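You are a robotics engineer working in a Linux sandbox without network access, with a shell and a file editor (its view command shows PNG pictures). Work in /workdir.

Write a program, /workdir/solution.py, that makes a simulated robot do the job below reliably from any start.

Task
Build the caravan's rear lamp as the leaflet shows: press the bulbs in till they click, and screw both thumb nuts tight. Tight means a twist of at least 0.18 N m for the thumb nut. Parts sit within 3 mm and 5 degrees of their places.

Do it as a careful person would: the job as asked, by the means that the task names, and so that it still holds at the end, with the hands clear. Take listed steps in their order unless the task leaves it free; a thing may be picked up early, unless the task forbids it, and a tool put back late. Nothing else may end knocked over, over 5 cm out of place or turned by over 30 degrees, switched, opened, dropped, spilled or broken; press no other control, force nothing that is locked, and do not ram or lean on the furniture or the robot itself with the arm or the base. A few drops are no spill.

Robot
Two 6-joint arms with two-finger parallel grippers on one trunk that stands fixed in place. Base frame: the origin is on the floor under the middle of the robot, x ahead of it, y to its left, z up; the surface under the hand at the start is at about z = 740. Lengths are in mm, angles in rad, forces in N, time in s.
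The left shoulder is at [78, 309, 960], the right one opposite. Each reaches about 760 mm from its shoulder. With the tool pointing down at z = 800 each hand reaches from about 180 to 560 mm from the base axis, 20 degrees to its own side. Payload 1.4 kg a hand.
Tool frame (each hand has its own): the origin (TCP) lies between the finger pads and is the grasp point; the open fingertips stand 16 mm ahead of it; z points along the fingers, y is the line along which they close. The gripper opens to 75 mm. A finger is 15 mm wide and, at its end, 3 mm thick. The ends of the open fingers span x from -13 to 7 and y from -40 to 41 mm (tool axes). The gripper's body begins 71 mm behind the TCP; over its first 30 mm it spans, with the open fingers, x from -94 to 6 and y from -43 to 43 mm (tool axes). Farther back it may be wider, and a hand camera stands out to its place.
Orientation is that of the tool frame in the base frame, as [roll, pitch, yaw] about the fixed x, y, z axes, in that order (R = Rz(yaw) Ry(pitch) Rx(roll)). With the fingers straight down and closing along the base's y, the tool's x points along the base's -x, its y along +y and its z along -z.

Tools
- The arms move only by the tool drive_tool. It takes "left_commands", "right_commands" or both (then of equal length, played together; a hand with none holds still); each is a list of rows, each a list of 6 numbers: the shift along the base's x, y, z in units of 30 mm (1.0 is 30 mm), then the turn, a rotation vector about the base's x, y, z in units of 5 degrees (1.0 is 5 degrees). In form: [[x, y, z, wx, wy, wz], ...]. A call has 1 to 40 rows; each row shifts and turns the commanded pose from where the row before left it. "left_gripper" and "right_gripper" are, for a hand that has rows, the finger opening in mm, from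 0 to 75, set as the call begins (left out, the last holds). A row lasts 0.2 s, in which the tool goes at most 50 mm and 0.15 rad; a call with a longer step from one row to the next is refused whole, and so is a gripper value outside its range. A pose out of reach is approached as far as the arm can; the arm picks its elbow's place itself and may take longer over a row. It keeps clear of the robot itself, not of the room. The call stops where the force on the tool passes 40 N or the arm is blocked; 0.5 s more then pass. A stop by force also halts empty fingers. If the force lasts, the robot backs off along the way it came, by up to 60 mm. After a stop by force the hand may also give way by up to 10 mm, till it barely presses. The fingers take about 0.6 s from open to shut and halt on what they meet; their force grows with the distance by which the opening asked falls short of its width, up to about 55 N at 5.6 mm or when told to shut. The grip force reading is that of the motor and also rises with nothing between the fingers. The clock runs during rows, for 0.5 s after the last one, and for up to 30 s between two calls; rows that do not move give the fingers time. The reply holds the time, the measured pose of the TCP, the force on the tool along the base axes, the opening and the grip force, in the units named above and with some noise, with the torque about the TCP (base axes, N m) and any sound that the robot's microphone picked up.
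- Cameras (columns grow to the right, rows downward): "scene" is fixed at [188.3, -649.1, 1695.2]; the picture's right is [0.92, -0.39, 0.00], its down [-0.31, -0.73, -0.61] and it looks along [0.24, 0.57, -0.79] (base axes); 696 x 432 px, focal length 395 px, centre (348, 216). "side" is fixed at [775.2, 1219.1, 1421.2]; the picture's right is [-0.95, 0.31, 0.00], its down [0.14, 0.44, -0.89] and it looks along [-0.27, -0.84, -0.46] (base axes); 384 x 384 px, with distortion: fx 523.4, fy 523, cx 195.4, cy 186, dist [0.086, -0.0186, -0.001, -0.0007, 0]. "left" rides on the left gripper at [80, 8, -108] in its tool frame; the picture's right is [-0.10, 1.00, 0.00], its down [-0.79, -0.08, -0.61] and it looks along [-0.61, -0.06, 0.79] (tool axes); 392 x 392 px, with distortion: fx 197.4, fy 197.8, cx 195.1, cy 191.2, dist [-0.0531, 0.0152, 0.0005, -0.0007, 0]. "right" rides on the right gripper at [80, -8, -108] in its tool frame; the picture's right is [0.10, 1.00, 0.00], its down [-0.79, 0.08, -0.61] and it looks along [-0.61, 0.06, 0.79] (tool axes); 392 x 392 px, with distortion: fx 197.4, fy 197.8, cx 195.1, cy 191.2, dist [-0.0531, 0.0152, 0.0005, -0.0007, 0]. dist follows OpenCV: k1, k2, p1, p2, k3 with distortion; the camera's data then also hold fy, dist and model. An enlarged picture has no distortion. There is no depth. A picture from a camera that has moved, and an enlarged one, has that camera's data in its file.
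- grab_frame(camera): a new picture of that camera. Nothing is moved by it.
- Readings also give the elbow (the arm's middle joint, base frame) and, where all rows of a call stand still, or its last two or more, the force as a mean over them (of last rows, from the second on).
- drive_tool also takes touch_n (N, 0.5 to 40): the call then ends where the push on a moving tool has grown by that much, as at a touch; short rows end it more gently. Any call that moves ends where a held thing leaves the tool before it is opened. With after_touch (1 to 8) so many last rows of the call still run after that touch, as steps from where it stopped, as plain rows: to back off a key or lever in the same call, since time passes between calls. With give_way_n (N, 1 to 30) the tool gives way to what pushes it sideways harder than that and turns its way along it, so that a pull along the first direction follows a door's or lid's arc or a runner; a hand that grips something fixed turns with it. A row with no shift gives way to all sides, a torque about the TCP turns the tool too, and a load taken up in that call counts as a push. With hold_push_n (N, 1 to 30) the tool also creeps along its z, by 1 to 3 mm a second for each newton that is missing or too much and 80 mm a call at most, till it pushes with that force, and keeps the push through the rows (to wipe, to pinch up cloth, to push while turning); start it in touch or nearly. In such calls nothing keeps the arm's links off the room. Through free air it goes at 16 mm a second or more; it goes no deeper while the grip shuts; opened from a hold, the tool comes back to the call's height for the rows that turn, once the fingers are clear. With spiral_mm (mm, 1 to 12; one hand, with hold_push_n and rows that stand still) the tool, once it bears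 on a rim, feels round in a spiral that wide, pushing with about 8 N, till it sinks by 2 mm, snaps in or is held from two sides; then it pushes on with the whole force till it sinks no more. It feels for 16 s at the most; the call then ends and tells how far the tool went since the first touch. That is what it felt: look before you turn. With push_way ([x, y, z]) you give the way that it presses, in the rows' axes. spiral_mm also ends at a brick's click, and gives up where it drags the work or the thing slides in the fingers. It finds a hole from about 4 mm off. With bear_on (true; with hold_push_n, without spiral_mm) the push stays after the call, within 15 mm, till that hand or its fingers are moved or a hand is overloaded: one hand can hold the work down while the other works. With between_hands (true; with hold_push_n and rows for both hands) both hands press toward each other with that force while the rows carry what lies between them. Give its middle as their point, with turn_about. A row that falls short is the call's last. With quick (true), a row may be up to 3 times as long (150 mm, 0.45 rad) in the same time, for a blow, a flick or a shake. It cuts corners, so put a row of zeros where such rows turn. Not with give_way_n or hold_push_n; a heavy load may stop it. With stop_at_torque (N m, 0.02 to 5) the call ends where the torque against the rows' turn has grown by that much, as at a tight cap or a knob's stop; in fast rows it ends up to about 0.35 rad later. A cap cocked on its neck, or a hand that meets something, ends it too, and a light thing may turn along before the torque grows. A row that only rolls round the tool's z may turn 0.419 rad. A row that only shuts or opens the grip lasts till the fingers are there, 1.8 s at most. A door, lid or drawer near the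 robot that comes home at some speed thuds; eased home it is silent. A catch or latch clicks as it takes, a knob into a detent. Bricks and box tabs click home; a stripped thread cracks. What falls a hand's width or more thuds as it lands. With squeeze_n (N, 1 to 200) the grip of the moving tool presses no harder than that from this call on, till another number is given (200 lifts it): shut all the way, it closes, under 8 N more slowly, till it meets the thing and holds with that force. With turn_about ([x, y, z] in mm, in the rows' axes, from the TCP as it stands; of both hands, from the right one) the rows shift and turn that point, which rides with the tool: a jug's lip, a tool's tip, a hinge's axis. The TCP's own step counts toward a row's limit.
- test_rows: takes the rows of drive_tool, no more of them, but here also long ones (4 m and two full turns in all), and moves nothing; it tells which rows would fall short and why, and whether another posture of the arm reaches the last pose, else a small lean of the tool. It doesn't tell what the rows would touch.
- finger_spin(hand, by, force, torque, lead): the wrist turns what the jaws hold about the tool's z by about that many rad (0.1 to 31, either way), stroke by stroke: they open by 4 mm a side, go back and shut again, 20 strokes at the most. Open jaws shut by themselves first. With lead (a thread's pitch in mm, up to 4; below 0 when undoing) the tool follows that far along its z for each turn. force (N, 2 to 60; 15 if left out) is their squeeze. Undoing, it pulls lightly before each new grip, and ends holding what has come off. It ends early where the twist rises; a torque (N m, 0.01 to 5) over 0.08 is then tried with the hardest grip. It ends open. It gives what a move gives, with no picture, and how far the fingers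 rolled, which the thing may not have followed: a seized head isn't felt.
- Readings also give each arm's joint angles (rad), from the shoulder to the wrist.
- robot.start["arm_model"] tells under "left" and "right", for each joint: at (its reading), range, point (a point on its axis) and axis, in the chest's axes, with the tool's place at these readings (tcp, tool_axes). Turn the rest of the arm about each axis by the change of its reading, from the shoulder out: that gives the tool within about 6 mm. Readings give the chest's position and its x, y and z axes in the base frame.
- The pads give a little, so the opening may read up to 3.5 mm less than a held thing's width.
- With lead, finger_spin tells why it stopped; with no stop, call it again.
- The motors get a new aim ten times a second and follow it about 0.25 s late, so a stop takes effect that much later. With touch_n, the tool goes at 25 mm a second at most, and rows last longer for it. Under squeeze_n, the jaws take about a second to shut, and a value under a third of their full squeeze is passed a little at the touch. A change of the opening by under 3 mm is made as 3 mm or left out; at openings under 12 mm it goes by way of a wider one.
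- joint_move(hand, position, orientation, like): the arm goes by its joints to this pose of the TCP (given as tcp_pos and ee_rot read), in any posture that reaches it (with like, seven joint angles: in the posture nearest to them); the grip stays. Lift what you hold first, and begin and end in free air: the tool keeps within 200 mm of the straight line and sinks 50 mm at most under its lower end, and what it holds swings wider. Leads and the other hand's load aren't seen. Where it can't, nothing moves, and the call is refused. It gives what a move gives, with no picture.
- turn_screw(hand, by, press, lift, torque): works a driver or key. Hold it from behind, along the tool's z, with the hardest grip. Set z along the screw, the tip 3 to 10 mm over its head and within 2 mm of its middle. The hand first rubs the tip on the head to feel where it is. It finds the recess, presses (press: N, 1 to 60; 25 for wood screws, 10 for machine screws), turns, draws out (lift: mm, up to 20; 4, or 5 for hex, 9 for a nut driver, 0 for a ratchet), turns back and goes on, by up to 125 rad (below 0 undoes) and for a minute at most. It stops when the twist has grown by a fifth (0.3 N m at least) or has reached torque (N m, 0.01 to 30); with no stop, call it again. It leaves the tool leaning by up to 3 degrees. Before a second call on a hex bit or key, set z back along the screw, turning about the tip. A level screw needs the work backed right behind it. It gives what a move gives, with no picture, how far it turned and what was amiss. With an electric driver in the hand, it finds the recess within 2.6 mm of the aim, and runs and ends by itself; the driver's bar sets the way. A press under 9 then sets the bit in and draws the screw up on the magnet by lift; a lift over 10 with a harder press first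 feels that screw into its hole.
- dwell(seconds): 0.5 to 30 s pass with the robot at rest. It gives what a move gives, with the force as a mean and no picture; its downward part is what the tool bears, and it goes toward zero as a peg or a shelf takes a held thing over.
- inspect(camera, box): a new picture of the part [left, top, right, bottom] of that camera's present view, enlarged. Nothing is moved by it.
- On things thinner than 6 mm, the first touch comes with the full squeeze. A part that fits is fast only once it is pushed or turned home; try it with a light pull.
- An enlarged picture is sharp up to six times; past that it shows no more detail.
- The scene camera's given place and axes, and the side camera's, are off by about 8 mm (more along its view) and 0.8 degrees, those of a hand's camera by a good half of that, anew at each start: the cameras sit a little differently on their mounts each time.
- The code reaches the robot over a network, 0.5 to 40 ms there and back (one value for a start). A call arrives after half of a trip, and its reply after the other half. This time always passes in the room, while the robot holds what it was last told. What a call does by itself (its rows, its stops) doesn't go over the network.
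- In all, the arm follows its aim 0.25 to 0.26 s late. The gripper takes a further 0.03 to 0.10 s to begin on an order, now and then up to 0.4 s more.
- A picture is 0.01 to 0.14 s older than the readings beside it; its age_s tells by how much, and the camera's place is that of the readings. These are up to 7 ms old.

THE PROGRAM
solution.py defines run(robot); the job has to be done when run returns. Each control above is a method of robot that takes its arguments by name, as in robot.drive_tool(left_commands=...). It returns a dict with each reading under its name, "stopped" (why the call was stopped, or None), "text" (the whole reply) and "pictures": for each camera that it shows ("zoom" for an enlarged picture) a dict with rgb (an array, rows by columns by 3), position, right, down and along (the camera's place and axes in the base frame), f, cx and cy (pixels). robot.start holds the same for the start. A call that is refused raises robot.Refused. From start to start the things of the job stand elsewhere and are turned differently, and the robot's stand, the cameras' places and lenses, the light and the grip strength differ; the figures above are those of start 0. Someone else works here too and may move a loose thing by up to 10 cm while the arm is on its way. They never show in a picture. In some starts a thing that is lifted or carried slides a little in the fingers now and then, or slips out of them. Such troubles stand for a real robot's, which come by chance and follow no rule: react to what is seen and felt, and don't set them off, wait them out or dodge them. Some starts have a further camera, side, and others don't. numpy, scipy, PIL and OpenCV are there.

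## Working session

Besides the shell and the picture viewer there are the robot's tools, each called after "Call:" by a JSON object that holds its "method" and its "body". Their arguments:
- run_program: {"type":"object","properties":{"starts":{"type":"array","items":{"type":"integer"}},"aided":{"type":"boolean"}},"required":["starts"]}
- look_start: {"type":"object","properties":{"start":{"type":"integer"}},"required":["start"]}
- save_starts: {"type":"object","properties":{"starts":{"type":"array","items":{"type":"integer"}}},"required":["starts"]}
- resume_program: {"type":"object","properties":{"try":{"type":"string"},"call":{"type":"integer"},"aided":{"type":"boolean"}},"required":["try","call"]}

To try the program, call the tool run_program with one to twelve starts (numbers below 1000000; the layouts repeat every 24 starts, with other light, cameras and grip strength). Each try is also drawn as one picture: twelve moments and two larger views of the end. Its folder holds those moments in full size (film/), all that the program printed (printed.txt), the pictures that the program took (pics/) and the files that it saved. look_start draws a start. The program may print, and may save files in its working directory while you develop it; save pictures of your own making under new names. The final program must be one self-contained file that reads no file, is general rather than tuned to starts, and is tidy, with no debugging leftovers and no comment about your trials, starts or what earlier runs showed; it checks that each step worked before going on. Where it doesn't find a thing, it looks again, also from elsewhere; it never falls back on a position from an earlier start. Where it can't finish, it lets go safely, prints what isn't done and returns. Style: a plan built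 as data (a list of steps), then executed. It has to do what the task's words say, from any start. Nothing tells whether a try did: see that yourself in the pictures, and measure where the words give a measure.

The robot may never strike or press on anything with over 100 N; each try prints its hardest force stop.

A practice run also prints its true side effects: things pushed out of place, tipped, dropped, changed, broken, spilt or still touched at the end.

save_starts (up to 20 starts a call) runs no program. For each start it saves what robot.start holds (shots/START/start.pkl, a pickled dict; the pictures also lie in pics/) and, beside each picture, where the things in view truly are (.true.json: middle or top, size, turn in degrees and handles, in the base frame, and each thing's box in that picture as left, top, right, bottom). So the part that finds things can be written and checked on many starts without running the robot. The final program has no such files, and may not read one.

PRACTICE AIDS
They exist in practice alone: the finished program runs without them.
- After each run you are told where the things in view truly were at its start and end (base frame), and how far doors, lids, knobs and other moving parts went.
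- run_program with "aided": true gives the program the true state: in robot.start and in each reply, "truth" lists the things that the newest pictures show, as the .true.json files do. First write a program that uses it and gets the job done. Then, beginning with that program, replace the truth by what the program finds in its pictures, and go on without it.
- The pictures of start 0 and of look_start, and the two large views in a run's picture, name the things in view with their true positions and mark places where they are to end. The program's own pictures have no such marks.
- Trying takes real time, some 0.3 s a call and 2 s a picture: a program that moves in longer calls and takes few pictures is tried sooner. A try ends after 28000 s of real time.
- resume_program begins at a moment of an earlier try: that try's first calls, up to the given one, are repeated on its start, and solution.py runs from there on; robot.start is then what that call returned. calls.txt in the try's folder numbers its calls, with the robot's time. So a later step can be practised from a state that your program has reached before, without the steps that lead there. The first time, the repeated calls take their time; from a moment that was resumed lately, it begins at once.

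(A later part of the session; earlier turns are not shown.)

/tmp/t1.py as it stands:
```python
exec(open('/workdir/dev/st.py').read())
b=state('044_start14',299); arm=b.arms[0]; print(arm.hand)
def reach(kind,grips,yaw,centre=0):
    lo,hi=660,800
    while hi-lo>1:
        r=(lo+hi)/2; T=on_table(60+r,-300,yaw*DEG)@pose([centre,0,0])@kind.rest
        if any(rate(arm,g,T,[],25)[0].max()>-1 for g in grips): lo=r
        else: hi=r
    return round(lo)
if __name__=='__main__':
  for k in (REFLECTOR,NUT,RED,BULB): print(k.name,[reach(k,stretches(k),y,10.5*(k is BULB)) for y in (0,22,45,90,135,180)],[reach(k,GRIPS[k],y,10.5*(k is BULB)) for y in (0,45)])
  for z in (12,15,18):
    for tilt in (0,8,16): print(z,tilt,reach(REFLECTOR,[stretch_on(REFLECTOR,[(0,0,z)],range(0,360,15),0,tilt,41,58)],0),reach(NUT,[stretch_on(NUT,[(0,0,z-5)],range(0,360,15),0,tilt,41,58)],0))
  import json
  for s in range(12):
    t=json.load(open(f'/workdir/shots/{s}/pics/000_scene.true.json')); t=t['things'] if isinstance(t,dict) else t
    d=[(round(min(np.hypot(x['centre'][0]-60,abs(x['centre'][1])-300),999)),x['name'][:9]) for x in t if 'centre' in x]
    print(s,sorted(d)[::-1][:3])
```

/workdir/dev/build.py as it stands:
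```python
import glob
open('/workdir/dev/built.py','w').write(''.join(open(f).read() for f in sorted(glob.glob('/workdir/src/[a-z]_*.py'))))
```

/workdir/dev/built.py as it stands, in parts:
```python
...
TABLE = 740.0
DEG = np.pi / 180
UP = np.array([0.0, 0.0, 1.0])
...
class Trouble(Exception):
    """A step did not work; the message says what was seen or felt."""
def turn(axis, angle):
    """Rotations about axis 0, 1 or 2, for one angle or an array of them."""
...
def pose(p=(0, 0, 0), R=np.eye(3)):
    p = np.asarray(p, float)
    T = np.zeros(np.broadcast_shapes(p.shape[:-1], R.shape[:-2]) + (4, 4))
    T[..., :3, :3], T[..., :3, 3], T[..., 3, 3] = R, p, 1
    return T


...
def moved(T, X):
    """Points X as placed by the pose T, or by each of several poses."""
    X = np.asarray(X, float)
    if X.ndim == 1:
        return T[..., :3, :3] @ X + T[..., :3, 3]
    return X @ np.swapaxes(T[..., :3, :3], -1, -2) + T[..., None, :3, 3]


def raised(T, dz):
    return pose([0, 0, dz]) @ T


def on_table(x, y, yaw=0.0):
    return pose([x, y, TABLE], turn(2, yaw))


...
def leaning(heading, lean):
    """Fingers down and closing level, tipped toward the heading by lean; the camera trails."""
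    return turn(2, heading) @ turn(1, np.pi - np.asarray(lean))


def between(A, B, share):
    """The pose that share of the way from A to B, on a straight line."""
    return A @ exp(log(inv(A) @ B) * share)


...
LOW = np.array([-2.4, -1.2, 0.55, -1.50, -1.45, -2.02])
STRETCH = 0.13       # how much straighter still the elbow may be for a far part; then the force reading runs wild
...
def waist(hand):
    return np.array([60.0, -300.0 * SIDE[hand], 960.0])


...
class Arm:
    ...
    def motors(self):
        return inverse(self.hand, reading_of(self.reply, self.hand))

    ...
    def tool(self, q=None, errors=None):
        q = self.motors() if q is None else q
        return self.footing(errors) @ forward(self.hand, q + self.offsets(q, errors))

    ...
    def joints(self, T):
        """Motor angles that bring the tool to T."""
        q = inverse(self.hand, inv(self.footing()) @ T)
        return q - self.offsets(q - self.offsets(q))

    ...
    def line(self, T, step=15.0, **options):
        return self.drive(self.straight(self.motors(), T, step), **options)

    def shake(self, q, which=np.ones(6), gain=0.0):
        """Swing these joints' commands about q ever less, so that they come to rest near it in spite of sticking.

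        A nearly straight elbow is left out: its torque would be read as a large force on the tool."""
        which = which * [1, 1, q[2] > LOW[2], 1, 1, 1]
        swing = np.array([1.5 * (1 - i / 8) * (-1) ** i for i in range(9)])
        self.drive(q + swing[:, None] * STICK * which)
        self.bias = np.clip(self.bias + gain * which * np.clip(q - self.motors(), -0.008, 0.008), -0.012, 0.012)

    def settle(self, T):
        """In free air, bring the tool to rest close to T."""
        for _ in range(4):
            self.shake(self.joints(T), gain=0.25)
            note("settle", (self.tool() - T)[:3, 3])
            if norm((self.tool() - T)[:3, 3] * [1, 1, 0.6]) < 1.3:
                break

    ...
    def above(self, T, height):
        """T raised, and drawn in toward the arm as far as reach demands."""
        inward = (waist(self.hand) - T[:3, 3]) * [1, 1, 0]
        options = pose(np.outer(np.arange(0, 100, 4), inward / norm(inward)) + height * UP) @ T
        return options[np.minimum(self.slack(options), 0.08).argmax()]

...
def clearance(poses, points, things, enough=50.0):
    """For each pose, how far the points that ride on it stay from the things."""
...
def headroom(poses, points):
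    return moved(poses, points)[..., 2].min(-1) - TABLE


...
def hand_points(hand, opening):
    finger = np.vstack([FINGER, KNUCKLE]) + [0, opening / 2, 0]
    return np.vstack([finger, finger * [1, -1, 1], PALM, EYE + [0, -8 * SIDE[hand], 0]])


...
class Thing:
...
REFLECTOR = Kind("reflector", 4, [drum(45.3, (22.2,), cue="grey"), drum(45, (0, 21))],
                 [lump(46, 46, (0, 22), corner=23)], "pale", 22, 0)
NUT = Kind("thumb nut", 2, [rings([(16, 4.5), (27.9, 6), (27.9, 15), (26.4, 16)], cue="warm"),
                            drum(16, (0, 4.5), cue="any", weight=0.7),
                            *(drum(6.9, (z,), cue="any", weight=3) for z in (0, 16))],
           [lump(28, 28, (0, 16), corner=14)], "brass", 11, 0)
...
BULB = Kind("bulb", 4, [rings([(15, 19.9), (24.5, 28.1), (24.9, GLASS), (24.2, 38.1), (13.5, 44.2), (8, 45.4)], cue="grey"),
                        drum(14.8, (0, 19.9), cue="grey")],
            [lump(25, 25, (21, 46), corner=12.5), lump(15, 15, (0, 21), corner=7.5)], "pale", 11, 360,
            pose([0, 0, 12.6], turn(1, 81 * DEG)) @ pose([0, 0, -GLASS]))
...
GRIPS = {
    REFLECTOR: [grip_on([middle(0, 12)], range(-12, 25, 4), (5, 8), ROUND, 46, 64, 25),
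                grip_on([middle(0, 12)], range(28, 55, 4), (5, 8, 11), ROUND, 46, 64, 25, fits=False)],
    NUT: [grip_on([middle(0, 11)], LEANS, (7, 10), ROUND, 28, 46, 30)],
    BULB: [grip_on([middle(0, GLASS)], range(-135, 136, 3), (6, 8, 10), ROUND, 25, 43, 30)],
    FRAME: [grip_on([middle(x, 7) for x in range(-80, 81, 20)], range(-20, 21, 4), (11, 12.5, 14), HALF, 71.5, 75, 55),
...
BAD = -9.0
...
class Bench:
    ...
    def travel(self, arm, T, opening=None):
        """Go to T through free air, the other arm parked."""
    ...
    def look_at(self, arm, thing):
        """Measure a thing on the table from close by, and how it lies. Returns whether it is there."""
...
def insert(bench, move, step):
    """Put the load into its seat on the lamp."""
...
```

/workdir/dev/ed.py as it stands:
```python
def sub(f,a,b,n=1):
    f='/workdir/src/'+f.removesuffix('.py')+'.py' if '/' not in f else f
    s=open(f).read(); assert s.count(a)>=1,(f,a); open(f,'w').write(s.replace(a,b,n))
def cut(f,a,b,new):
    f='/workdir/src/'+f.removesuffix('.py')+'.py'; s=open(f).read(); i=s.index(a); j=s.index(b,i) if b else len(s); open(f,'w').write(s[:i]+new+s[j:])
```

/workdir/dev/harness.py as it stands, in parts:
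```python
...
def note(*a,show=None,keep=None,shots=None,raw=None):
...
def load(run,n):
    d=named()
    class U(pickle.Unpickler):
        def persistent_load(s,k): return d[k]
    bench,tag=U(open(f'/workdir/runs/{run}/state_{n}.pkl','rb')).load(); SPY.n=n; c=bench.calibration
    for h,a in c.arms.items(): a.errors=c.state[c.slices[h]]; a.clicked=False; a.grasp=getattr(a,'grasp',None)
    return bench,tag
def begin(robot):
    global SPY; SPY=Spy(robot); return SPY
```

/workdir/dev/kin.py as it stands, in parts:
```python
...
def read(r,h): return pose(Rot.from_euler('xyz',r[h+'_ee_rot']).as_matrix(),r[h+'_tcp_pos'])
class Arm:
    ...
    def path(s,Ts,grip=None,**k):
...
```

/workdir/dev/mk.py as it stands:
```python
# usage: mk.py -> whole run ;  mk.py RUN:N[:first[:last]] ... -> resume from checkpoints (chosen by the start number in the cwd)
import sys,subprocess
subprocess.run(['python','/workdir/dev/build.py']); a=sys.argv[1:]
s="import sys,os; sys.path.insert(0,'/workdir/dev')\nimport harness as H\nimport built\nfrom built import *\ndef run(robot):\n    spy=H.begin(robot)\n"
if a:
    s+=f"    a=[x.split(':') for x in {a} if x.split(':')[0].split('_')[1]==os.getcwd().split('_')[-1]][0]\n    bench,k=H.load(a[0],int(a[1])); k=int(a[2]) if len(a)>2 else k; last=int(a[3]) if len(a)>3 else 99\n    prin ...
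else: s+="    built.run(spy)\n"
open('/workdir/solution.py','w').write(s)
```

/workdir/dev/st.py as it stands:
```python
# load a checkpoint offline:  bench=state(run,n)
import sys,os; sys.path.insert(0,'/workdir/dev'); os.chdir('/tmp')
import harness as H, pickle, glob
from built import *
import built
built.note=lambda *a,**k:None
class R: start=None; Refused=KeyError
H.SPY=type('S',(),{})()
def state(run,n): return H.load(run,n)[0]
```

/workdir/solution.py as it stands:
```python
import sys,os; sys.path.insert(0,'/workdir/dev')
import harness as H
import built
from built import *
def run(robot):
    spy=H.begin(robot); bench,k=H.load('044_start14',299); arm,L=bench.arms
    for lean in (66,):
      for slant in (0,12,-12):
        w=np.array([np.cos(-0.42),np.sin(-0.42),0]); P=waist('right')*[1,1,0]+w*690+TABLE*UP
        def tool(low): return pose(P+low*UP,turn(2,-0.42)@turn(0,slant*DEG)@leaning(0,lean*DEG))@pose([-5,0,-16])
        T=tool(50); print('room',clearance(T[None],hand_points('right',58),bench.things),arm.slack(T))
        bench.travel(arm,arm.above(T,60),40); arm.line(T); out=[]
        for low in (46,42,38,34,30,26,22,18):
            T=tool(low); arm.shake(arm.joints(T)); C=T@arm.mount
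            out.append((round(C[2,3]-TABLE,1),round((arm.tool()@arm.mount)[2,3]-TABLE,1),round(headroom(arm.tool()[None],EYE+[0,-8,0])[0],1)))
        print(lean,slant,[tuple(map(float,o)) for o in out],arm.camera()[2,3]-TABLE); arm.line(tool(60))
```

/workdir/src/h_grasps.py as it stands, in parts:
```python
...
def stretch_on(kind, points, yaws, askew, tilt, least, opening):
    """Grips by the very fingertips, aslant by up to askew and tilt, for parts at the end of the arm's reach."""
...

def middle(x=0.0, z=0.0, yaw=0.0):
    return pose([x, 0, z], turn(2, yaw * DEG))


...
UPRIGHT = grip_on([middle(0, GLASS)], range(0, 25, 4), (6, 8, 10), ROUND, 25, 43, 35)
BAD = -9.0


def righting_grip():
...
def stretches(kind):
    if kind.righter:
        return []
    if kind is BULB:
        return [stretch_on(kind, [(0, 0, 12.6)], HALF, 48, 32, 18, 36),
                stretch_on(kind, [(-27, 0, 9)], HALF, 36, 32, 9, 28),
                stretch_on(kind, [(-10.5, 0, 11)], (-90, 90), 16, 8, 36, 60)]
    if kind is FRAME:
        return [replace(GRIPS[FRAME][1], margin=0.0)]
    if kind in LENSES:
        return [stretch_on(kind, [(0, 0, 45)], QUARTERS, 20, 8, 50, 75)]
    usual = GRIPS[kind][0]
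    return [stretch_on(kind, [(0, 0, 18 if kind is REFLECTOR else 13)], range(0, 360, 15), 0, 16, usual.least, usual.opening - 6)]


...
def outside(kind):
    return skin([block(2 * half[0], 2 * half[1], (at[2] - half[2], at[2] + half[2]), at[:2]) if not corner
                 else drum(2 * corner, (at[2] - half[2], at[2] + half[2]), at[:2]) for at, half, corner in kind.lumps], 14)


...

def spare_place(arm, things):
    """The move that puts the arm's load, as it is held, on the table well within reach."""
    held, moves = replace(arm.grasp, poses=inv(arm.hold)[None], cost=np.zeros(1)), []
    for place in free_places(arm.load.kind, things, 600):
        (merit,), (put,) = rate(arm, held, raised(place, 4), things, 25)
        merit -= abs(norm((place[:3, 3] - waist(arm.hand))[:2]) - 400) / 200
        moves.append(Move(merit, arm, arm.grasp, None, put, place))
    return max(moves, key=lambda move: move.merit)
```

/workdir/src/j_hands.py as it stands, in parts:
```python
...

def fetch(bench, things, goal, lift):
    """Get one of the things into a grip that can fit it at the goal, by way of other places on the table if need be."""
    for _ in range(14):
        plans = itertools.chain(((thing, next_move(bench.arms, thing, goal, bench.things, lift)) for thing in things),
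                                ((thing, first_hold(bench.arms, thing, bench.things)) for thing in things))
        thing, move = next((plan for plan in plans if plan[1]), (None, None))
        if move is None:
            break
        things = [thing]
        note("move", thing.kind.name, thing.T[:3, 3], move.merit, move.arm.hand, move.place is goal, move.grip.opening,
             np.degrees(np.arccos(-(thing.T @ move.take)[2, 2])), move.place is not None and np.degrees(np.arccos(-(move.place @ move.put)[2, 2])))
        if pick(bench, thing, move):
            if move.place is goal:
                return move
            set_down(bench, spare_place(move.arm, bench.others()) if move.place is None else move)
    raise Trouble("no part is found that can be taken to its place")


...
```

```bash
cd /workdir && cat > /tmp/e.py <<'E'
from ed import *
sub('h_grasps','''    usual = GRIPS[kind][0]
    return [stretch_on(kind, [(0, 0, 18 if kind is REFLECTOR else 13)], range(0, 360, 15), 0, 16, usual.least, usual.opening - 6)]
''','''    return [reach_across(kind, *((22, 58) if kind is REFLECTOR else (15, 40)))]
''')
sub('h_grasps','''def middle(x=0.0''','''def reach_across(kind, top, opening):
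    """Level grips in which the fingertips just pass the middle of a round part; short of it they would squirt it away."""
    beyond, deep, lean = (a.ravel() for a in np.meshgrid((5, 7, 10), (7, 9, 11), np.arange(30, 61) * DEG))
    corners = np.c_[beyond - deep / np.tan(lean), 0 * lean, top - deep]
    return replace(GRIPS[kind][0], poses=pose(corners, leaning(0, lean)) @ pose([-5, 0, -16]), cost=(21 - beyond - deep) / 20,
                   spins=pose(R=turn(2, np.arange(0, 360, 5) * DEG)), opening=opening, fits=False, margin=0.0)


def middle(x=0.0''')
sub('h_grasps','''def spare_place(''','''def shove_stroke(arm, thing, things):
    """For a round part too far to grip: a stroke in which the side of the shut fingers shoves it aslant toward the arm.

    Rolled on its side the hand reaches farthest. Returns the merit, the tool's first pose and its shift."""
    centre, _, radius = thing.kind.lumps[0]
    P = moved(thing.T, centre) * [1, 1, 0] + (TABLE + 9) * UP
    side, skew, lean = (a.ravel() for a in np.meshgrid((-1, 1), np.arange(22, 56, 3) * DEG, np.arange(50, 73, 2) * DEG))
    heading = np.arctan2(*(P - waist(arm.hand))[1::-1]) + side * skew
    push = turn(2, heading + side * 70 * DEG)[..., 0]
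    first = pose(P - (radius + 5) * push, leaning(heading, lean) @ turn(2, -side * np.pi / 2)) @ pose([13, 0, -7])
    points, others = hand_points(arm.hand, 0), [t for t in things if t is not thing]
    room = [clearance(first, points, [thing]) + 3, headroom(first, points[points[:, 2] < -30])]
    for shift in pose(np.linspace(0, SHOVE, 4)[:, None, None] * push):
        room += [clearance(shift @ first, points, others), clearance(shift @ thing.T, outside(thing.kind), others)]
    room, slack = np.min(room, 0), arm.slack(first) + STRETCH
    merit = np.where((room > 4) & (slack > 0.03) & (radius > 0), 4 * skew + np.minimum(room, 15) / 30 + np.minimum(slack, 0.2) * 2, BAD)
    k = merit.argmax()
    return merit[k], first[k], pose(SHOVE * push[k])


def spare_place(''')
sub('h_grasps','BAD = -9.0\n','BAD = -9.0\nSHOVE = 60           # the length of a stroke that shoves a far part nearer\n')
sub('j_hands','''def fetch(''','''def shove_nearer(bench, things):
    """Shove one of the things toward an arm. Returns whether there was a way to."""
    for thing, arm in itertools.product(things, bench.arms):
        for seen in (False, True):
            merit, T, shift = shove_stroke(arm, thing, bench.things)
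            if merit < 0:
                break
            bench.travel(arm, arm.above(T, 35 if seen else 70), 0)
            if seen:
                note("shove", thing.T[:3, 3], merit, arm.joints(T), shift[:3, 3])
                arm.line(raised(T, 12), step=8)
                arm.settle(raised(T, 2))
                arm.line(shift @ T, step=4)
                note("shoved", (arm.tool() - shift @ T)[:3, 3])
                arm.line(between(shift @ T, T, 0.15), step=4)
                arm.line(arm.above(arm.tool(), 70))
                thing.T = pose(shift[:3, 3] * (1 - 5 / SHOVE)) @ thing.T
            if not bench.look_at(arm, thing):
                raise Trouble(f"the {thing.kind.name} is not where it was")
        else:
            return True
    return False


def fetch(''')
sub('j_hands','''        if move is None:
            break
        things = [thing]''','''        if move is None:
            if shove_nearer(bench, things):
                continue
            break
        things = [thing]''')
E
PYTHONPATH=dev python /tmp/e.py; python dev/build.py; cat > /tmp/t2.py <<'E'
exec(open('/tmp/t1.py').read().split('if __name__')[0])
print(reach(REFLECTOR,stretches(REFLECTOR),0),reach(NUT,stretches(NUT),0))
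for kind in (REFLECTOR,NUT,BULB):
  for r in range(720,780,10):
    t=Thing(kind,on_table(60+r,-300,3)@kind.rest); m,P,S=shove_stroke(arm,t,[])
    if m>0: print(kind.name,r,round(m,2),round(np.degrees(np.arccos(-P[2,2]))),np.round(arm.joints(P),2).tolist(),S[:3,3],round(headroom(P[None],hand_points('right',0))[0],1))
E
python /tmp/t2.py
```

```text
right
726 719
reflector 720 2.77 62 [-0.11, 1.57, 0.59, -0.01, -0.56, -1.9] [-11.4  58.9   0. ] 2.1
reflector 730 2.38 62 [-0.08, 1.57, 0.61, -0.06, -0.45, -1.82] [-5.2 59.8  0. ] 2.1
reflector 740 1.92 64 [-0.07, 1.62, 0.54, -0.1, -0.4, -1.76] [-2.1 60.   0. ] 2.4
thumb nut 720 2.86 64 [-0.11, 1.58, 0.59, -0.04, -0.62, -1.91] [-14.5  58.2   0. ] 2.4
thumb nut 730 2.47 64 [-0.08, 1.58, 0.6, -0.1, -0.5, -1.83] [-8.4 59.4  0. ] 2.4
thumb nut 740 1.98 64 [-0.07, 1.65, 0.46, -0.04, -0.45, -1.79] [-5.2 59.8  0. ] 2.4
bulb 720 2.89 64 [-0.11, 1.58, 0.6, -0.05, -0.61, -1.91] [-14.5  58.2   0. ] 2.4
bulb 730 2.49 64 [-0.08, 1.58, 0.61, -0.1, -0.5, -1.83] [-8.4 59.4  0. ] 2.4
bulb 740 2.0 64 [-0.06, 1.65, 0.47, -0.05, -0.44, -1.79] [-5.2 59.8  0. ] 2.4
```

```bash
cd /workdir && cat > /tmp/e.py <<'E'
from ed import *
cut('h_grasps','def shove_stroke(','def spare_place(','''def shove_stroke(arm, thing, things):
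    """For a round part too far to grip: a stroke in which a finger's edge shoves it aslant toward the arm.

    Open and rolled on its side, the hand reaches farthest. Returns the merit, the tool's first pose and its shift."""
    centre, _, radius = thing.kind.lumps[0]
    P = moved(thing.T, centre) * [1, 1, 0] + (TABLE + 7) * UP
    side, skew, lean, roll = (a.ravel() * DEG for a in np.meshgrid((-90, 90), range(6, 31, 3), range(62, 87, 3), (50, 60, 70)))
    sign = np.sign(side)
    heading = np.arctan2(*(P - waist(arm.hand))[1::-1]) + sign * skew
    push = turn(2, heading + side)[..., 0]
    first = pose(P - (radius + 7) * push, leaning(heading, lean) @ turn(2, sign * roll)) @ pose(np.outer(sign, [0, 37.5, 0]) - [5, 0, 6])
    points, others = hand_points(arm.hand, 75), [t for t in things if t is not thing]
    room = [clearance(first, points, [thing]), headroom(first, points[points[:, 2] < -30]) + 2]
    for shift in pose(np.linspace(0, SHOVE, 4)[:, None, None] * push):
        room += [clearance(shift @ first, points, others), clearance(shift @ thing.T, outside(thing.kind), others)]
    room, slack = np.min(room, 0), arm.slack(first) + STRETCH
    merit = np.where((room > 4) & (slack > 0.03) & (radius > 0), 4 * skew + np.minimum(room, 15) / 50 + np.minimum(slack, 0.2), BAD)
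    k = merit.argmax()
    return merit[k], first[k], pose(SHOVE * push[k])


''')
sub('j_hands','35 if seen else 70), 0)','35 if seen else 70), 75)')
sub('j_hands','(1 - 5 / SHOVE)','(1 - 7 / SHOVE)')
E
PYTHONPATH=dev python /tmp/e.py; python dev/build.py; sed -i "s/hand_points('right',0)/hand_points('right',75)/" /tmp/t2.py; python /tmp/t2.py;  python dev/mk.py 044_start14:299:5:6
```

```text
right
726 719
reflector 720 1.5 83 [0.2, 1.66, 0.56, -0.52, 0.51, -0.95] [-18.5 -57.1   0. ] 1.7
reflector 730 1.19 83 [0.19, 1.7, 0.46, -0.47, 0.45, -0.96] [-15.5 -58.    0. ] 1.7
reflector 740 0.81 83 [0.16, 1.69, 0.5, -0.5, 0.32, -0.97] [ -9.4 -59.3   0. ] 1.7
thumb nut 720 1.66 83 [0.2, 1.68, 0.51, -0.49, 0.56, -0.94] [-21.5 -56.    0. ] 1.7
thumb nut 730 1.29 83 [0.18, 1.66, 0.56, -0.53, 0.44, -0.96] [-15.5 -58.    0. ] 1.7
thumb nut 740 0.88 83 [0.15, 1.66, 0.56, -0.54, 0.3, -0.98] [ -9.4 -59.3   0. ] 1.7
bulb 720 1.68 83 [0.2, 1.67, 0.53, -0.5, 0.56, -0.94] [-21.5 -56.    0. ] 1.7
bulb 730 1.31 83 [0.17, 1.65, 0.57, -0.53, 0.43, -0.96] [-15.5 -58.    0. ] 1.7
bulb 740 0.89 83 [0.15, 1.65, 0.57, -0.54, 0.3, -0.98] [ -9.4 -59.3   0. ] 1.7
```

Call:
{"method": "resume_program", "body": {"try": "044_start14", "call": 299}}

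```text
start 14: the program ran to its end; ended at 523 s after 63 calls; force stops 0; side effects: none; picture: runs/050_start14/film.png
truly, at the start (base frame, mm): lamp reflector middle [724.0, 389.0, 751.0], turned 95.0 degrees; orange lens middle [483.0, -236.0, 769.0], turned -87.0 degrees; lamp reflector middle [297.0, 226.0, 751.0], turned 122.0 degrees; red lens middle [517.0, 380.0, 769.0], turned 20.0 degrees; lamp reflector middle [572.0, -181.0, 751.0], turned -79.0 degrees; white lens middle [578.0, 557.0, 769.0], turned 23.0 degrees; lamp reflector middle [788.0, -354.0, 751.0], turned 157.0 degrees; red lens middle [316.0, -114.0, 769.0], turned 175.0 degrees; lens frame middle [668.0, 59.0, 746.0], turned -93.0 degrees; light bulb middle [498.0, -429.0, 751.0], turned 61.0 degrees; light bulb middle [565.0, -472.0, 751.0], turned -166.0 degrees; light bulb middle [294.0, -271.0, 751.0], turned -91.0 degrees; light bulb middle [588.0, -288.0, 751.0], turned -56.0 degrees; thumb nut middle [415.0, 499.0, 748.0], turned 35.0 degrees; thumb nut middle [581.0, 301.0, 748.0], turned 59.0 degrees; bulb holder middle [540.0, -355.0, 748.0], turned -90.0 degrees
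truly, at the end (base frame, mm): lamp reflector middle [494.0, 143.0, 776.0], turned -9.0 degrees; orange lens middle [483.0, -236.0, 769.0], turned -87.0 degrees; lamp reflector middle [495.0, 81.0, 776.0], turned -12.0 degrees; red lens middle [515.0, 380.0, 769.0], turned 19.0 degrees; lamp reflector middle [495.0, 20.0, 776.0], turned -55.0 degrees; white lens middle [578.0, 557.0, 769.0], turned 23.0 degrees; lamp reflector middle [494.0, -43.0, 776.0], turned -119.0 degrees; red lens middle [316.0, -114.0, 769.0], turned 175.0 degrees; lens frame middle [668.0, 59.0, 746.0], turned -93.0 degrees; light bulb middle [498.0, -429.0, 751.0], turned 61.0 degrees; light bulb middle [565.0, -472.0, 751.0], turned -166.0 degrees; light bulb middle [294.0, -271.0, 751.0], turned -91.0 degrees; light bulb middle [588.0, -288.0, 751.0], turned -56.0 degrees; thumb nut middle [415.0, 499.0, 748.0], turned 35.0 degrees; thumb nut middle [581.0, 301.0, 748.0], turned 59.0 degrees; bulb holder middle [540.0, -355.0, 748.0], turned -90.0 degrees
undone 0
```

```bash
cd /workdir && tools/lg 050_start14 "move|shove|reached|gripped|TROUBLE|set down|look |survey|settle|load |INSERT" 150 | head -30
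```

```text
#302 426s look reflector (0, array([-4. , -0.4,  0. ]))
#303 428s shove [ 782.3 -371.3  740. ] 1.31 [ 0.1  1.7  0.6 -0.5  0.4 -1. ] [-21.1 -56.2   0. ]
#305 431s settle [2.6 1.3 4.7]
#306 434s settle [1.4 1.2 5. ]
#307 436s settle [1.5 0.9 5. ]
#308 438s settle [1.8 0.4 5.3]
#309 442s shoved [4.  5.5 8.1]
#313 445s look reflector (0, array([-0.4,  1.7,  0. ]))
#313 445s move reflector [ 763.1 -419.2  740. ] 1.13 right False 58 57.00 False
#316 450s look reflector (0, array([ 1.2, -0.6,  0. ]))
#319 454s settle [-1.5  0.3 -0.7]
#320 457s settle [-1.2  0.  -0.4]
#320 457s reached [-1.2  0.  -0.5]
#321 458s gripped 45.00 22.40
#324 461s load reflector 0.62 52 [ 0.1 -1.  -0.1  0.2  0.   0.1] 0.05 0.88
#326 466s load reflector 0.45 52 [ 0.1 -0.2 -0.1  0.   0.   0. ] 0.13 0.76
#328 470s set down [ 0.5 -0.7 -1. ]
#332 475s move reflector [ 419.2 -473.5  740. ] 2.12 right True 64 12.00 12.00
#335 479s look reflector (0, array([ 0.9, -1.4,  0. ]))
#338 484s settle [-1.4  1.1 -2.2]
#339 486s settle [-0.2  0.2 -2.2]
#340 488s settle [-0.7  0.2 -1.5]
#340 488s reached [-0.8  0.2 -1.5]
#341 490s gripped 45.30 22.60
#344 492s load reflector 0.80 65 [ 0.2 -1.  -0.  -0.2 -0.1 -0. ] 0.73 0.92
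#347 500s load reflector 0.56 66 [ 0.   0.6  0.   0.  -0.1 -0.2] 0.58 0.95
#355 512s INSERT 0 [-1.5 -0.2 -1.6] 13 [3.6, 0.7, 4.2] [-1.7 30.5 11.9 -3.7 -2.8 -2.5]
```

```bash
cd /workdir && cat > /tmp/e.py <<'E'
from ed import *
sub('d_arm','note("settle", (self.tool() - T)[:3, 3])','note("settle", (self.tool() - T)[:3, 3], self.motors()[2], (self.joints(T) - self.motors()) * 1e3)')
sub('d_arm','''        A nearly straight elbow is left out: its torque would be read as a large force on the tool."""
        which = which * [1, 1, q[2] > LOW[2], 1, 1, 1]
''','''        A nearly straight elbow, whose torque would be read as a large force, stays as it is; its neighbours make up for it."""
        if q[2] < LOW[2]:
            which, q = which * [1, 1, 0, 1, 1, 1], q + (q - self.motors())[2] * np.array([0, 0.5, 0, 0.5, 0, 0])
''')
E
PYTHONPATH=dev python /tmp/e.py; python dev/build.py; cat > solution.py <<'E'
import sys,os; sys.path.insert(0,'/workdir/dev')
import harness as H
import built
from built import *
def run(robot):
    spy=H.begin(robot); bench,k=H.load('044_start14',299); R,L=bench.arms
    get=lambda kind,x,y: min((t for t in bench.things if t.kind is kind),key=lambda t:norm(t.T[:2,3]-[x,y]))
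    t=get(REFLECTOR,788,-354); print(shove_nearer(bench,[t]),t.T[:3,3])
    for t in (get(NUT,415,499),get(BULB,294,-271),get(BULB,565,-472),get(NUT,581,301)):
        try: print(t.T[:3,3],shove_nearer(bench,[t]),t.T[:3,3])
        except Trouble as e: print(e)
E
```

```text
(no output)
```

Call:
{"method": "resume_program", "body": {"try": "044_start14", "call": 299}}

```text
start 14: the program ran to its end; ended at 535 s after 58 calls; force stops 0; side effects: none; picture: runs/051_start14/film.png
truly, at the start (base frame, mm): lamp reflector middle [724.0, 389.0, 751.0], turned 95.0 degrees; orange lens middle [483.0, -236.0, 769.0], turned -87.0 degrees; lamp reflector middle [297.0, 226.0, 751.0], turned 122.0 degrees; red lens middle [517.0, 380.0, 769.0], turned 20.0 degrees; lamp reflector middle [572.0, -181.0, 751.0], turned -79.0 degrees; white lens middle [578.0, 557.0, 769.0], turned 23.0 degrees; lamp reflector middle [788.0, -354.0, 751.0], turned 157.0 degrees; red lens middle [316.0, -114.0, 769.0], turned 175.0 degrees; lens frame middle [668.0, 59.0, 746.0], turned -93.0 degrees; light bulb middle [498.0, -429.0, 751.0], turned 61.0 degrees; light bulb middle [565.0, -472.0, 751.0], turned -166.0 degrees; light bulb middle [294.0, -271.0, 751.0], turned -91.0 degrees; light bulb middle [588.0, -288.0, 751.0], turned -56.0 degrees; thumb nut middle [415.0, 499.0, 748.0], turned 35.0 degrees; thumb nut middle [581.0, 301.0, 748.0], turned 59.0 degrees; bulb holder middle [540.0, -355.0, 748.0], turned -90.0 degrees
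truly, at the end (base frame, mm): lamp reflector middle [494.0, 143.0, 776.0], turned -9.0 degrees; orange lens middle [483.0, -236.0, 769.0], turned -87.0 degrees; lamp reflector middle [495.0, 81.0, 776.0], turned -12.0 degrees; red lens middle [515.0, 380.0, 769.0], turned 19.0 degrees; lamp reflector middle [495.0, 20.0, 776.0], turned -55.0 degrees; white lens middle [578.0, 557.0, 769.0], turned 23.0 degrees; lamp reflector middle [769.0, -402.0, 751.0], turned 152.0 degrees; red lens middle [316.0, -114.0, 769.0], turned 175.0 degrees; lens frame middle [668.0, 59.0, 746.0], turned -93.0 degrees; light bulb middle [498.0, -429.0, 751.0], turned 61.0 degrees; light bulb middle [499.0, -522.0, 751.0], turned 39.0 degrees; light bulb middle [294.0, -271.0, 751.0], turned -91.0 degrees; light bulb middle [588.0, -288.0, 751.0], turned -56.0 degrees; thumb nut middle [371.0, 526.0, 748.0], turned 43.0 degrees; thumb nut middle [577.0, 350.0, 748.0], turned 46.0 degrees; bulb holder middle [540.0, -355.0, 748.0], turned -90.0 degrees
True [ 764.  -417.9  740. ]
[431.  493.2 740. ] True [385.3 520.8 740. ]
[ 292.5 -298.2  747.4] False [ 292.5 -298.2  747.4]
the bulb is not where it was
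[592.4 291.5 740. ] True [590.7 341.1 740. ]
```

```bash
cd /workdir && tools/lg 051_start14 "move|shove|reached|gripped|TROUBLE|set down|look |survey|settle|load |INSERT" 150 | head -30
```

```text
#302 426s look reflector (0, array([-4. , -0.3,  0. ]))
#303 427s shove [ 782.3 -371.2  740. ] 1.31 [ 0.1  1.7  0.6 -0.5  0.4 -1. ] [-21.1 -56.2   0. ]
#305 431s settle [2.1 1.1 4.6] 0.57 [-0.5 -0.1 13.7 -5.1  3.1 -5.5]
#306 433s settle [1.6 1.  5. ] 0.58 [-1.3 -0.3  8.6  7.4 -1.1 -1.4]
#307 436s settle [1.4 0.7 5. ] 0.58 [-1.  -2.3  6.1 19.6 -1.6 -1.6]
#308 438s settle [1.6 0.7 5.1] 0.58 [-0.6 -0.6  3.5 19.6  1.3  0.2]
#309 442s shoved [4.7 7.6 8. ]
#313 445s look reflector (0, array([0.4, 2.9, 0. ]))
#317 455s look thumb nut (0, array([-1.9, -0.2,  0. ]))
#318 459s shove [429.2 493.  740. ] 2.43 [ 0.2  0.8  2.4 -1.1 -0.8  0.5] [-50.7  32.1   0. ]
#320 462s settle [1.4 1.9 1.5] 2.37 [-6.   3.6  2.7  0.6 -7.1 -0. ]
#321 465s settle [-0.1  1.4 -1.3] 2.37 [-4.2 -4.8  2.8  0.9 -3.5 -1.3]
#322 467s settle [-0.7  0.9 -1.6] 2.37 [-3.1 -3.1  1.3 -3.3 -2.7 -0.4]
#323 469s settle [ 0.4  0.3 -0.8] 2.37 [-0.4 -4.8  3.6  1.3  0.7 -1.5]
#324 473s shoved [ 1.8 -2.7 -0.4]
#328 476s look thumb nut (0, array([ 0.9, -0.6,  0. ]))
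#332 487s look bulb (0, array([-1.4,  1.3,  0. ]))
#333 489s shove [ 548.9 -502.7  747.4] 2.40 [-0.1  0.9  1.8 -0.5  0.7 -0.4] [-45.3 -39.4   0. ]
#335 492s settle [-0.8 -1.4  0.2] 1.76 [ 2.   0.1  3.5 -8.4 -4.1 -1. ]
#336 495s settle [-1.4 -0.5 -1.8] 1.77 [ 1.6 -1.7 -2.  -2.   1.1 -1.5]
#337 497s settle [-1.4 -0.5 -2. ] 1.77 [ 1.6 -2.3 -3.9  2.7  2.4  2.5]
#338 499s settle [-0.6 -0.4 -1. ] 1.77 [ 1.  -1.6  0.8 -3.2  0.5  0.1]
#339 503s shoved [4.8 5.9 0.1]
#343 506s look bulb None
#347 516s look thumb nut (0, array([-1.6,  0.2,  0. ]))
#348 520s shove [590.8 291.7 740. ] 0.71 [-0.2  0.9  2.  -0.7 -0.2  1.1] [-5.3 59.8  0. ]
#350 524s settle [ 2.9 -1.1  5.5] 1.96 [ 1.3  7.9  6.  -2.4  1.1  3.1]
#351 526s settle [ 0.9 -1.   1.7] 1.97 [ 1.2  3.   1.7 -1.8 -1.4 -1.2]
#352 528s settle [ 0.7 -0.8  1.1] 1.97 [ 1.2  1.9  2.8 -4.1  0.2  0.7]
#353 532s shoved [-0.7 -5.2 -0.3]
```

```bash
cd /workdir && cat > /tmp/e.py <<'E'
from ed import *
sub('h_grasps','headroom(first, points[points[:, 2] < -30]) + 2]','headroom(first, points[points[:, 2] < -30]) - 4]')
sub('h_grasps','range(62, 87, 3), (50, 60, 70)','range(62, 83, 2), (50, 60, 70, 80)')
E
PYTHONPATH=dev python /tmp/e.py; python dev/build.py; sed -i 's/range(720,780,10)/range(720,780,8)/; s/(REFLECTOR,NUT,BULB)/(REFLECTOR,NUT)/' /tmp/t2.py; python /tmp/t2.py
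```

```text
right
726 719
reflector 720 1.43 78 [0.2, 1.65, 0.47, -0.34, 0.5, -0.9] [-18.5 -57.1   0. ] 4.2
reflector 728 1.11 78 [0.18, 1.61, 0.58, -0.41, 0.38, -0.93] [-12.5 -58.7   0. ] 4.2
reflector 736 0.84 78 [0.16, 1.64, 0.51, -0.38, 0.31, -0.95] [ -9.4 -59.3   0. ] 4.2
thumb nut 720 1.54 78 [0.19, 1.6, 0.58, -0.39, 0.49, -0.91] [-18.5 -57.1   0. ] 4.2
thumb nut 728 1.27 78 [0.17, 1.63, 0.53, -0.37, 0.42, -0.92] [-15.5 -58.    0. ] 4.2
thumb nut 736 0.9 78 [0.15, 1.61, 0.57, -0.41, 0.3, -0.95] [ -9.4 -59.3   0. ] 4.2
thumb nut 744 0.59 78 [0.13, 1.66, 0.48, -0.36, 0.23, -0.97] [ -6.3 -59.7   0. ] 4.2
```

```bash
cd /workdir && python dev/final.py /workdir/final_candidate.py && cp -r src src_bak4 && python dev/mk.py && cat solution.py | tail -3
```

```text
unused in find_lamp {'step'}
unused in find_parts {'step'}
unused in look_over {'step'}
1785 lines; long: [] note left: 0
def run(robot):
    spy=H.begin(robot)
    built.run(spy)
```

Call:
{"method": "run_program", "body": {"starts": [18,19,20,21,22,23]}}

```text
start 18: the program ran to its end; ended at 2028 s after 1172 calls; force stops 0; side effects: none; picture: runs/052_start18/film.png
truly, at the start (base frame, mm): lamp reflector middle [376.0, 99.0, 751.0], turned 100.0 degrees; orange lens middle [803.0, -301.0, 769.0], turned -63.0 degrees; lamp reflector middle [423.0, 284.0, 751.0], turned -86.0 degrees; red lens middle [448.0, 368.0, 769.0], turned -50.0 degrees; lamp reflector middle [300.0, -92.0, 751.0], turned 13.0 degrees; white lens middle [661.0, 356.0, 769.0], turned 76.0 degrees; lamp reflector middle [372.0, -342.0, 751.0], turned 14.0 degrees; red lens middle [570.0, -269.0, 769.0], turned -113.0 degrees; lens frame middle [626.0, 22.0, 746.0], turned -95.0 degrees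; light bulb middle [662.0, -428.0, 751.0], turned -81.0 degrees; light bulb middle [460.0, -446.0, 751.0], turned -64.0 degrees; light bulb middle [495.0, -232.0, 751.0], turned -128.0 degrees; light bulb middle [425.0, -69.0, 751.0], turned 36.0 degrees; thumb nut middle [537.0, 366.0, 748.0], turned 110.0 degrees; thumb nut middle [297.0, 183.0, 748.0], turned -113.0 degrees; bulb holder middle [540.0, -355.0, 748.0], turned -90.0 degrees
truly, at the end (base frame, mm): lamp reflector middle [495.0, 80.0, 776.0], turned 9.0 degrees; orange lens middle [495.0, 143.0, 789.0], turned 90.0 degrees; lamp reflector middle [494.0, 143.0, 776.0], turned -81.0 degrees; red lens middle [495.0, 81.0, 789.0], turned -90.0 degrees; lamp reflector middle [495.0, 20.0, 776.0], turned 61.0 degrees; white lens middle [495.0, 19.0, 789.0], turned -90.0 degrees; lamp reflector middle [494.0, -43.0, 776.0], turned 102.0 degrees; red lens middle [495.0, -43.0, 789.0], turned -90.0 degrees; lens frame middle [495.0, 51.0, 770.0], turned 90.0 degrees; light bulb middle [495.0, -43.0, 788.0], turned -142.0 degrees; light bulb middle [495.0, 19.0, 788.0], turned -143.0 degrees; light bulb middle [495.0, 81.0, 788.0], turned 170.0 degrees; light bulb middle [495.0, 143.0, 788.0], turned 153.0 degrees; thumb nut middle [495.0, 210.0, 784.0], turned -85.0 degrees; thumb nut middle [495.0, -110.0, 784.0], turned -11.0 degrees; bulb holder middle [540.0, -355.0, 748.0], turned -90.0 degrees
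thumb nut 2 on its stud: the thumb nut is not where it was
The lamp is built.

start 19: the program ran to its end; ended at 1824 s after 1069 calls; force stops 0; side effects: none; picture: runs/052_start19/film.png
truly, at the start (base frame, mm): lamp reflector middle [605.0, 248.0, 751.0], turned -49.0 degrees; orange lens middle [319.0, -211.0, 769.0], turned 140.0 degrees; lamp reflector middle [475.0, 480.0, 751.0], turned -173.0 degrees; red lens middle [658.0, 354.0, 769.0], turned -37.0 degrees; lamp reflector middle [608.0, -323.0, 751.0], turned 122.0 degrees; white lens middle [360.0, 203.0, 769.0], turned -29.0 degrees; lamp reflector middle [417.0, -241.0, 751.0], turned 178.0 degrees; red lens middle [332.0, -62.0, 769.0], turned -129.0 degrees; lens frame middle [664.0, -12.0, 746.0], turned -89.0 degrees; light bulb middle [485.0, -247.0, 751.0], turned -144.0 degrees; light bulb middle [559.0, -255.0, 751.0], turned 169.0 degrees; light bulb middle [563.0, -141.0, 752.0], turned -25.0 degrees; light bulb middle [506.0, -341.0, 751.0], turned -78.0 degrees; thumb nut middle [420.0, 79.0, 748.0], turned -138.0 degrees; thumb nut middle [539.0, 211.0, 748.0], turned 93.0 degrees; bulb holder middle [540.0, -405.0, 748.0], turned -90.0 degrees
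truly, at the end (base frame, mm): lamp reflector middle [495.0, 32.0, 776.0], turned -124.0 degrees; orange lens middle [495.0, 93.0, 789.0], turned 90.0 degrees; lamp reflector middle [494.0, 93.0, 776.0], turned 101.0 degrees; red lens middle [495.0, 31.0, 789.0], turned -90.0 degrees; lamp reflector middle [494.0, -93.0, 776.0], turned -23.0 degrees; white lens middle [495.0, -31.0, 789.0], turned -90.0 degrees; lamp reflector middle [495.0, -30.0, 776.0], turned -90.0 degrees; red lens middle [495.0, -93.0, 789.0], turned -90.0 degrees; lens frame middle [494.0, 0.0, 770.0], turned 90.0 degrees; light bulb middle [495.0, 93.0, 788.0], turned -155.0 degrees; light bulb middle [495.0, 31.0, 788.0], turned 149.0 degrees; light bulb middle [495.0, -93.0, 788.0], turned -150.0 degrees; light bulb middle [495.0, -31.0, 788.0], turned -149.0 degrees; thumb nut middle [495.0, -160.0, 784.0], turned 158.0 degrees; thumb nut middle [495.0, 160.0, 784.0], turned -89.0 degrees; bulb holder middle [540.0, -405.0, 748.0], turned -90.0 degrees
The lamp is built.

start 20: the program ran to its end; ended at 1733 s after 1244 calls; force stops 0; side effects: none; picture: runs/052_start20/film.png
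truly, at the start (base frame, mm): lamp reflector middle [416.0, 66.0, 751.0], turned 95.0 degrees; orange lens middle [591.0, -484.0, 769.0], turned -131.0 degrees; lamp reflector middle [455.0, 294.0, 751.0], turned -148.0 degrees; red lens middle [333.0, 167.0, 769.0], turned -123.0 degrees; lamp reflector middle [773.0, -235.0, 751.0], turned 116.0 degrees; white lens middle [380.0, 480.0, 769.0], turned -161.0 degrees; lamp reflector middle [564.0, -220.0, 751.0], turned -81.0 degrees; red lens middle [349.0, -49.0, 769.0], turned -55.0 degrees; lens frame middle [628.0, 86.0, 746.0], turned -94.0 degrees; light bulb middle [383.0, -223.0, 751.0], turned -141.0 degrees; light bulb middle [735.0, -388.0, 751.0], turned -161.0 degrees; light bulb middle [489.0, -272.0, 751.0], turned -66.0 degrees; light bulb middle [729.0, -141.0, 751.0], turned 62.0 degrees; thumb nut middle [663.0, 376.0, 748.0], turned 111.0 degrees; thumb nut middle [504.0, 400.0, 748.0], turned -107.0 degrees; bulb holder middle [540.0, -355.0, 748.0], turned -90.0 degrees
truly, at the end (base frame, mm): lamp reflector middle [495.0, 81.0, 776.0], turned 6.0 degrees; orange lens middle [308.0, -171.0, 769.0], turned -100.0 degrees; lamp reflector middle [494.0, 143.0, 776.0], turned 117.0 degrees; red lens middle [333.0, 167.0, 769.0], turned -123.0 degrees; lamp reflector middle [495.0, -43.0, 776.0], turned -129.0 degrees; white lens middle [380.0, 480.0, 769.0], turned -161.0 degrees; lamp reflector middle [495.0, 20.0, 776.0], turned 7.0 degrees; red lens middle [349.0, -49.0, 769.0], turned -55.0 degrees; lens frame middle [628.0, 86.0, 746.0], turned -94.0 degrees; light bulb middle [495.0, 81.0, 788.0], turned 173.0 degrees; light bulb middle [495.0, -43.0, 788.0], turned -133.0 degrees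; light bulb middle [495.0, 19.0, 788.0], turned 147.0 degrees; light bulb middle [495.0, 143.0, 788.0], turned 178.0 degrees; thumb nut middle [663.0, 376.0, 748.0], turned 111.0 degrees; thumb nut middle [504.0, 400.0, 748.0], turned -107.0 degrees; bulb holder middle [540.0, -355.0, 748.0], turned -90.0 degrees
orange lens over bulb 1: the orange lens is not where it was
orange lens over bulb 1: no part is found that can be taken to its place
orange lens over bulb 1: no part is found that can be taken to its place
orange lens over bulb 1: no part is found that can be taken to its place
orange lens over bulb 1: no part is found that can be taken to its place
orange lens over bulb 1: no part is found that can be taken to its place
Not done: orange lens over bulb 1; red lens over bulb 2; white lens over bulb 3; red lens over bulb 4; frame over the lenses; thumb nut 1 on its stud; thumb nut 1 tight; thumb nut 2 on its stud; thumb nut 2 tight; lamp looked over

start 21: the program ran to its end; ended at 1779 s after 1028 calls; force stops 0; side effects: none; picture: runs/052_start21/film.png
truly, at the start (base frame, mm): lamp reflector middle [379.0, 26.0, 751.0], turned 153.0 degrees; orange lens middle [619.0, -218.0, 769.0], turned 33.0 degrees; lamp reflector middle [489.0, 282.0, 751.0], turned 15.0 degrees; red lens middle [344.0, 159.0, 769.0], turned 123.0 degrees; lamp reflector middle [438.0, -477.0, 751.0], turned 48.0 degrees; white lens middle [473.0, 409.0, 769.0], turned -173.0 degrees; lamp reflector middle [342.0, -295.0, 751.0], turned -83.0 degrees; red lens middle [345.0, -98.0, 769.0], turned -179.0 degrees; lens frame middle [621.0, 245.0, 746.0], turned 93.0 degrees; light bulb middle [758.0, -344.0, 751.0], turned -102.0 degrees; light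 bulb middle [448.0, -211.0, 751.0], turned -157.0 degrees; light bulb middle [598.0, -98.0, 751.0], turned -139.0 degrees; light bulb middle [404.0, -135.0, 751.0], turned -39.0 degrees; thumb nut middle [345.0, 259.0, 748.0], turned 115.0 degrees; thumb nut middle [336.0, 434.0, 748.0], turned 160.0 degrees; bulb holder middle [540.0, -355.0, 748.0], turned -90.0 degrees
truly, at the end (base frame, mm): lamp reflector middle [494.0, 81.0, 776.0], turned 60.0 degrees; orange lens middle [495.0, 143.0, 789.0], turned 90.0 degrees; lamp reflector middle [495.0, 143.0, 776.0], turned -111.0 degrees; red lens middle [495.0, 81.0, 789.0], turned 90.0 degrees; lamp reflector middle [494.0, -43.0, 776.0], turned 139.0 degrees; white lens middle [495.0, 19.0, 789.0], turned 90.0 degrees; lamp reflector middle [495.0, 20.0, 776.0], turned -41.0 degrees; red lens middle [495.0, -43.0, 789.0], turned -90.0 degrees; lens frame middle [495.0, 51.0, 770.0], turned 90.0 degrees; light bulb middle [495.0, -43.0, 788.0], turned -141.0 degrees; light bulb middle [495.0, 19.0, 788.0], turned -165.0 degrees; light bulb middle [495.0, 143.0, 788.0], turned -154.0 degrees; light bulb middle [495.0, 81.0, 788.0], turned -179.0 degrees; thumb nut middle [495.0, -110.0, 784.0], turned 138.0 degrees; thumb nut middle [495.0, 210.0, 784.0], turned 56.0 degrees; bulb holder middle [540.0, -355.0, 748.0], turned -90.0 degrees
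bulb 2 clicked home: the bulb does not click
The lamp is built.

start 22: the program ran to its end; ended at 2133 s after 1194 calls; force stops 0; side effects: none; picture: runs/052_start22/film.png
truly, at the start (base frame, mm): lamp reflector middle [492.0, 467.0, 751.0], turned -96.0 degrees; orange lens middle [317.0, -216.0, 769.0], turned 71.0 degrees; lamp reflector middle [317.0, 48.0, 751.0], turned 40.0 degrees; red lens middle [406.0, 259.0, 769.0], turned -180.0 degrees; lamp reflector middle [707.0, -322.0, 751.0], turned 150.0 degrees; white lens middle [649.0, 248.0, 769.0], turned 61.0 degrees; lamp reflector middle [611.0, -302.0, 751.0], turned -107.0 degrees; red lens middle [381.0, -380.0, 769.0], turned -8.0 degrees; lens frame middle [661.0, -32.0, 746.0], turned -96.0 degrees; light bulb middle [755.0, -425.0, 751.0], turned -11.0 degrees; light bulb middle [433.0, -526.0, 751.0], turned -8.0 degrees; light bulb middle [654.0, -514.0, 751.0], turned -129.0 degrees; light bulb middle [499.0, -357.0, 751.0], turned -98.0 degrees; thumb nut middle [523.0, 271.0, 748.0], turned 51.0 degrees; thumb nut middle [501.0, 393.0, 748.0], turned 74.0 degrees; bulb holder middle [540.0, -455.0, 748.0], turned -90.0 degrees
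truly, at the end (base frame, mm): lamp reflector middle [494.0, 42.0, 776.0], turned 180.0 degrees; orange lens middle [495.0, 43.0, 789.0], turned 90.0 degrees; lamp reflector middle [494.0, -19.0, 776.0], turned 106.0 degrees; red lens middle [495.0, -19.0, 789.0], turned 90.0 degrees; lamp reflector middle [494.0, -143.0, 776.0], turned -125.0 degrees; white lens middle [495.0, -81.0, 789.0], turned 90.0 degrees; lamp reflector middle [494.0, -81.0, 776.0], turned -27.0 degrees; red lens middle [495.0, -143.0, 789.0], turned 90.0 degrees; lens frame middle [496.0, -51.0, 770.0], turned -90.0 degrees; light bulb middle [495.0, -143.0, 788.0], turned -166.0 degrees; light bulb middle [495.0, -81.0, 788.0], turned 149.0 degrees; light bulb middle [495.0, -19.0, 788.0], turned -144.0 degrees; light bulb middle [495.0, 43.0, 788.0], turned 167.0 degrees; thumb nut middle [495.0, -210.0, 784.0], turned -97.0 degrees; thumb nut middle [495.0, 110.0, 784.0], turned -34.0 degrees; bulb holder middle [540.0, -455.0, 748.0], turned -90.0 degrees
The lamp is built.

start 23: the program ran to its end; ended at 2069 s after 1217 calls; force stops 0; side effects: none; picture: runs/052_start23/film.png
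truly, at the start (base frame, mm): lamp reflector middle [263.0, 351.0, 751.0], turned -18.0 degrees; orange lens middle [485.0, -186.0, 769.0], turned 78.0 degrees; lamp reflector middle [626.0, 578.0, 751.0], turned -154.0 degrees; red lens middle [472.0, 560.0, 769.0], turned 53.0 degrees; lamp reflector middle [477.0, -425.0, 751.0], turned -1.0 degrees; white lens middle [447.0, 356.0, 769.0], turned 142.0 degrees; lamp reflector middle [366.0, -69.0, 751.0], turned -9.0 degrees; red lens middle [361.0, 62.0, 769.0], turned -173.0 degrees; lens frame middle [620.0, 69.0, 746.0], turned -97.0 degrees; light bulb middle [369.0, -256.0, 751.0], turned -112.0 degrees; light bulb middle [716.0, -361.0, 751.0], turned 57.0 degrees; light bulb middle [402.0, -351.0, 751.0], turned -95.0 degrees; light bulb middle [654.0, -162.0, 751.0], turned -155.0 degrees; thumb nut middle [687.0, 456.0, 748.0], turned -33.0 degrees; thumb nut middle [618.0, 321.0, 748.0], turned 59.0 degrees; bulb holder middle [540.0, -305.0, 748.0], turned -90.0 degrees
truly, at the end (base frame, mm): lamp reflector middle [494.0, 131.0, 776.0], turned 177.0 degrees; orange lens middle [495.0, 193.0, 789.0], turned -90.0 degrees; lamp reflector middle [494.0, 193.0, 776.0], turned 120.0 degrees; red lens middle [495.0, 131.0, 789.0], turned -90.0 degrees; lamp reflector middle [494.0, 8.0, 776.0], turned 90.0 degrees; white lens middle [495.0, 69.0, 789.0], turned 90.0 degrees; lamp reflector middle [496.0, 69.0, 776.0], turned -100.0 degrees; red lens middle [494.0, 8.0, 789.0], turned 90.0 degrees; lens frame middle [495.0, 100.0, 770.0], turned 90.0 degrees; light bulb middle [495.0, 131.0, 788.0], turned -168.0 degrees; light bulb middle [495.0, 7.0, 788.0], turned -146.0 degrees; light bulb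 middle [495.0, 69.0, 788.0], turned -154.0 degrees; light bulb middle [495.0, 193.0, 788.0], turned 169.0 degrees; thumb nut middle [495.0, 260.0, 784.0], turned -142.0 degrees; thumb nut middle [495.0, -60.0, 784.0], turned -29.0 degrees; bulb holder middle [540.0, -305.0, 748.0], turned -90.0 degrees
The lamp is built.
```

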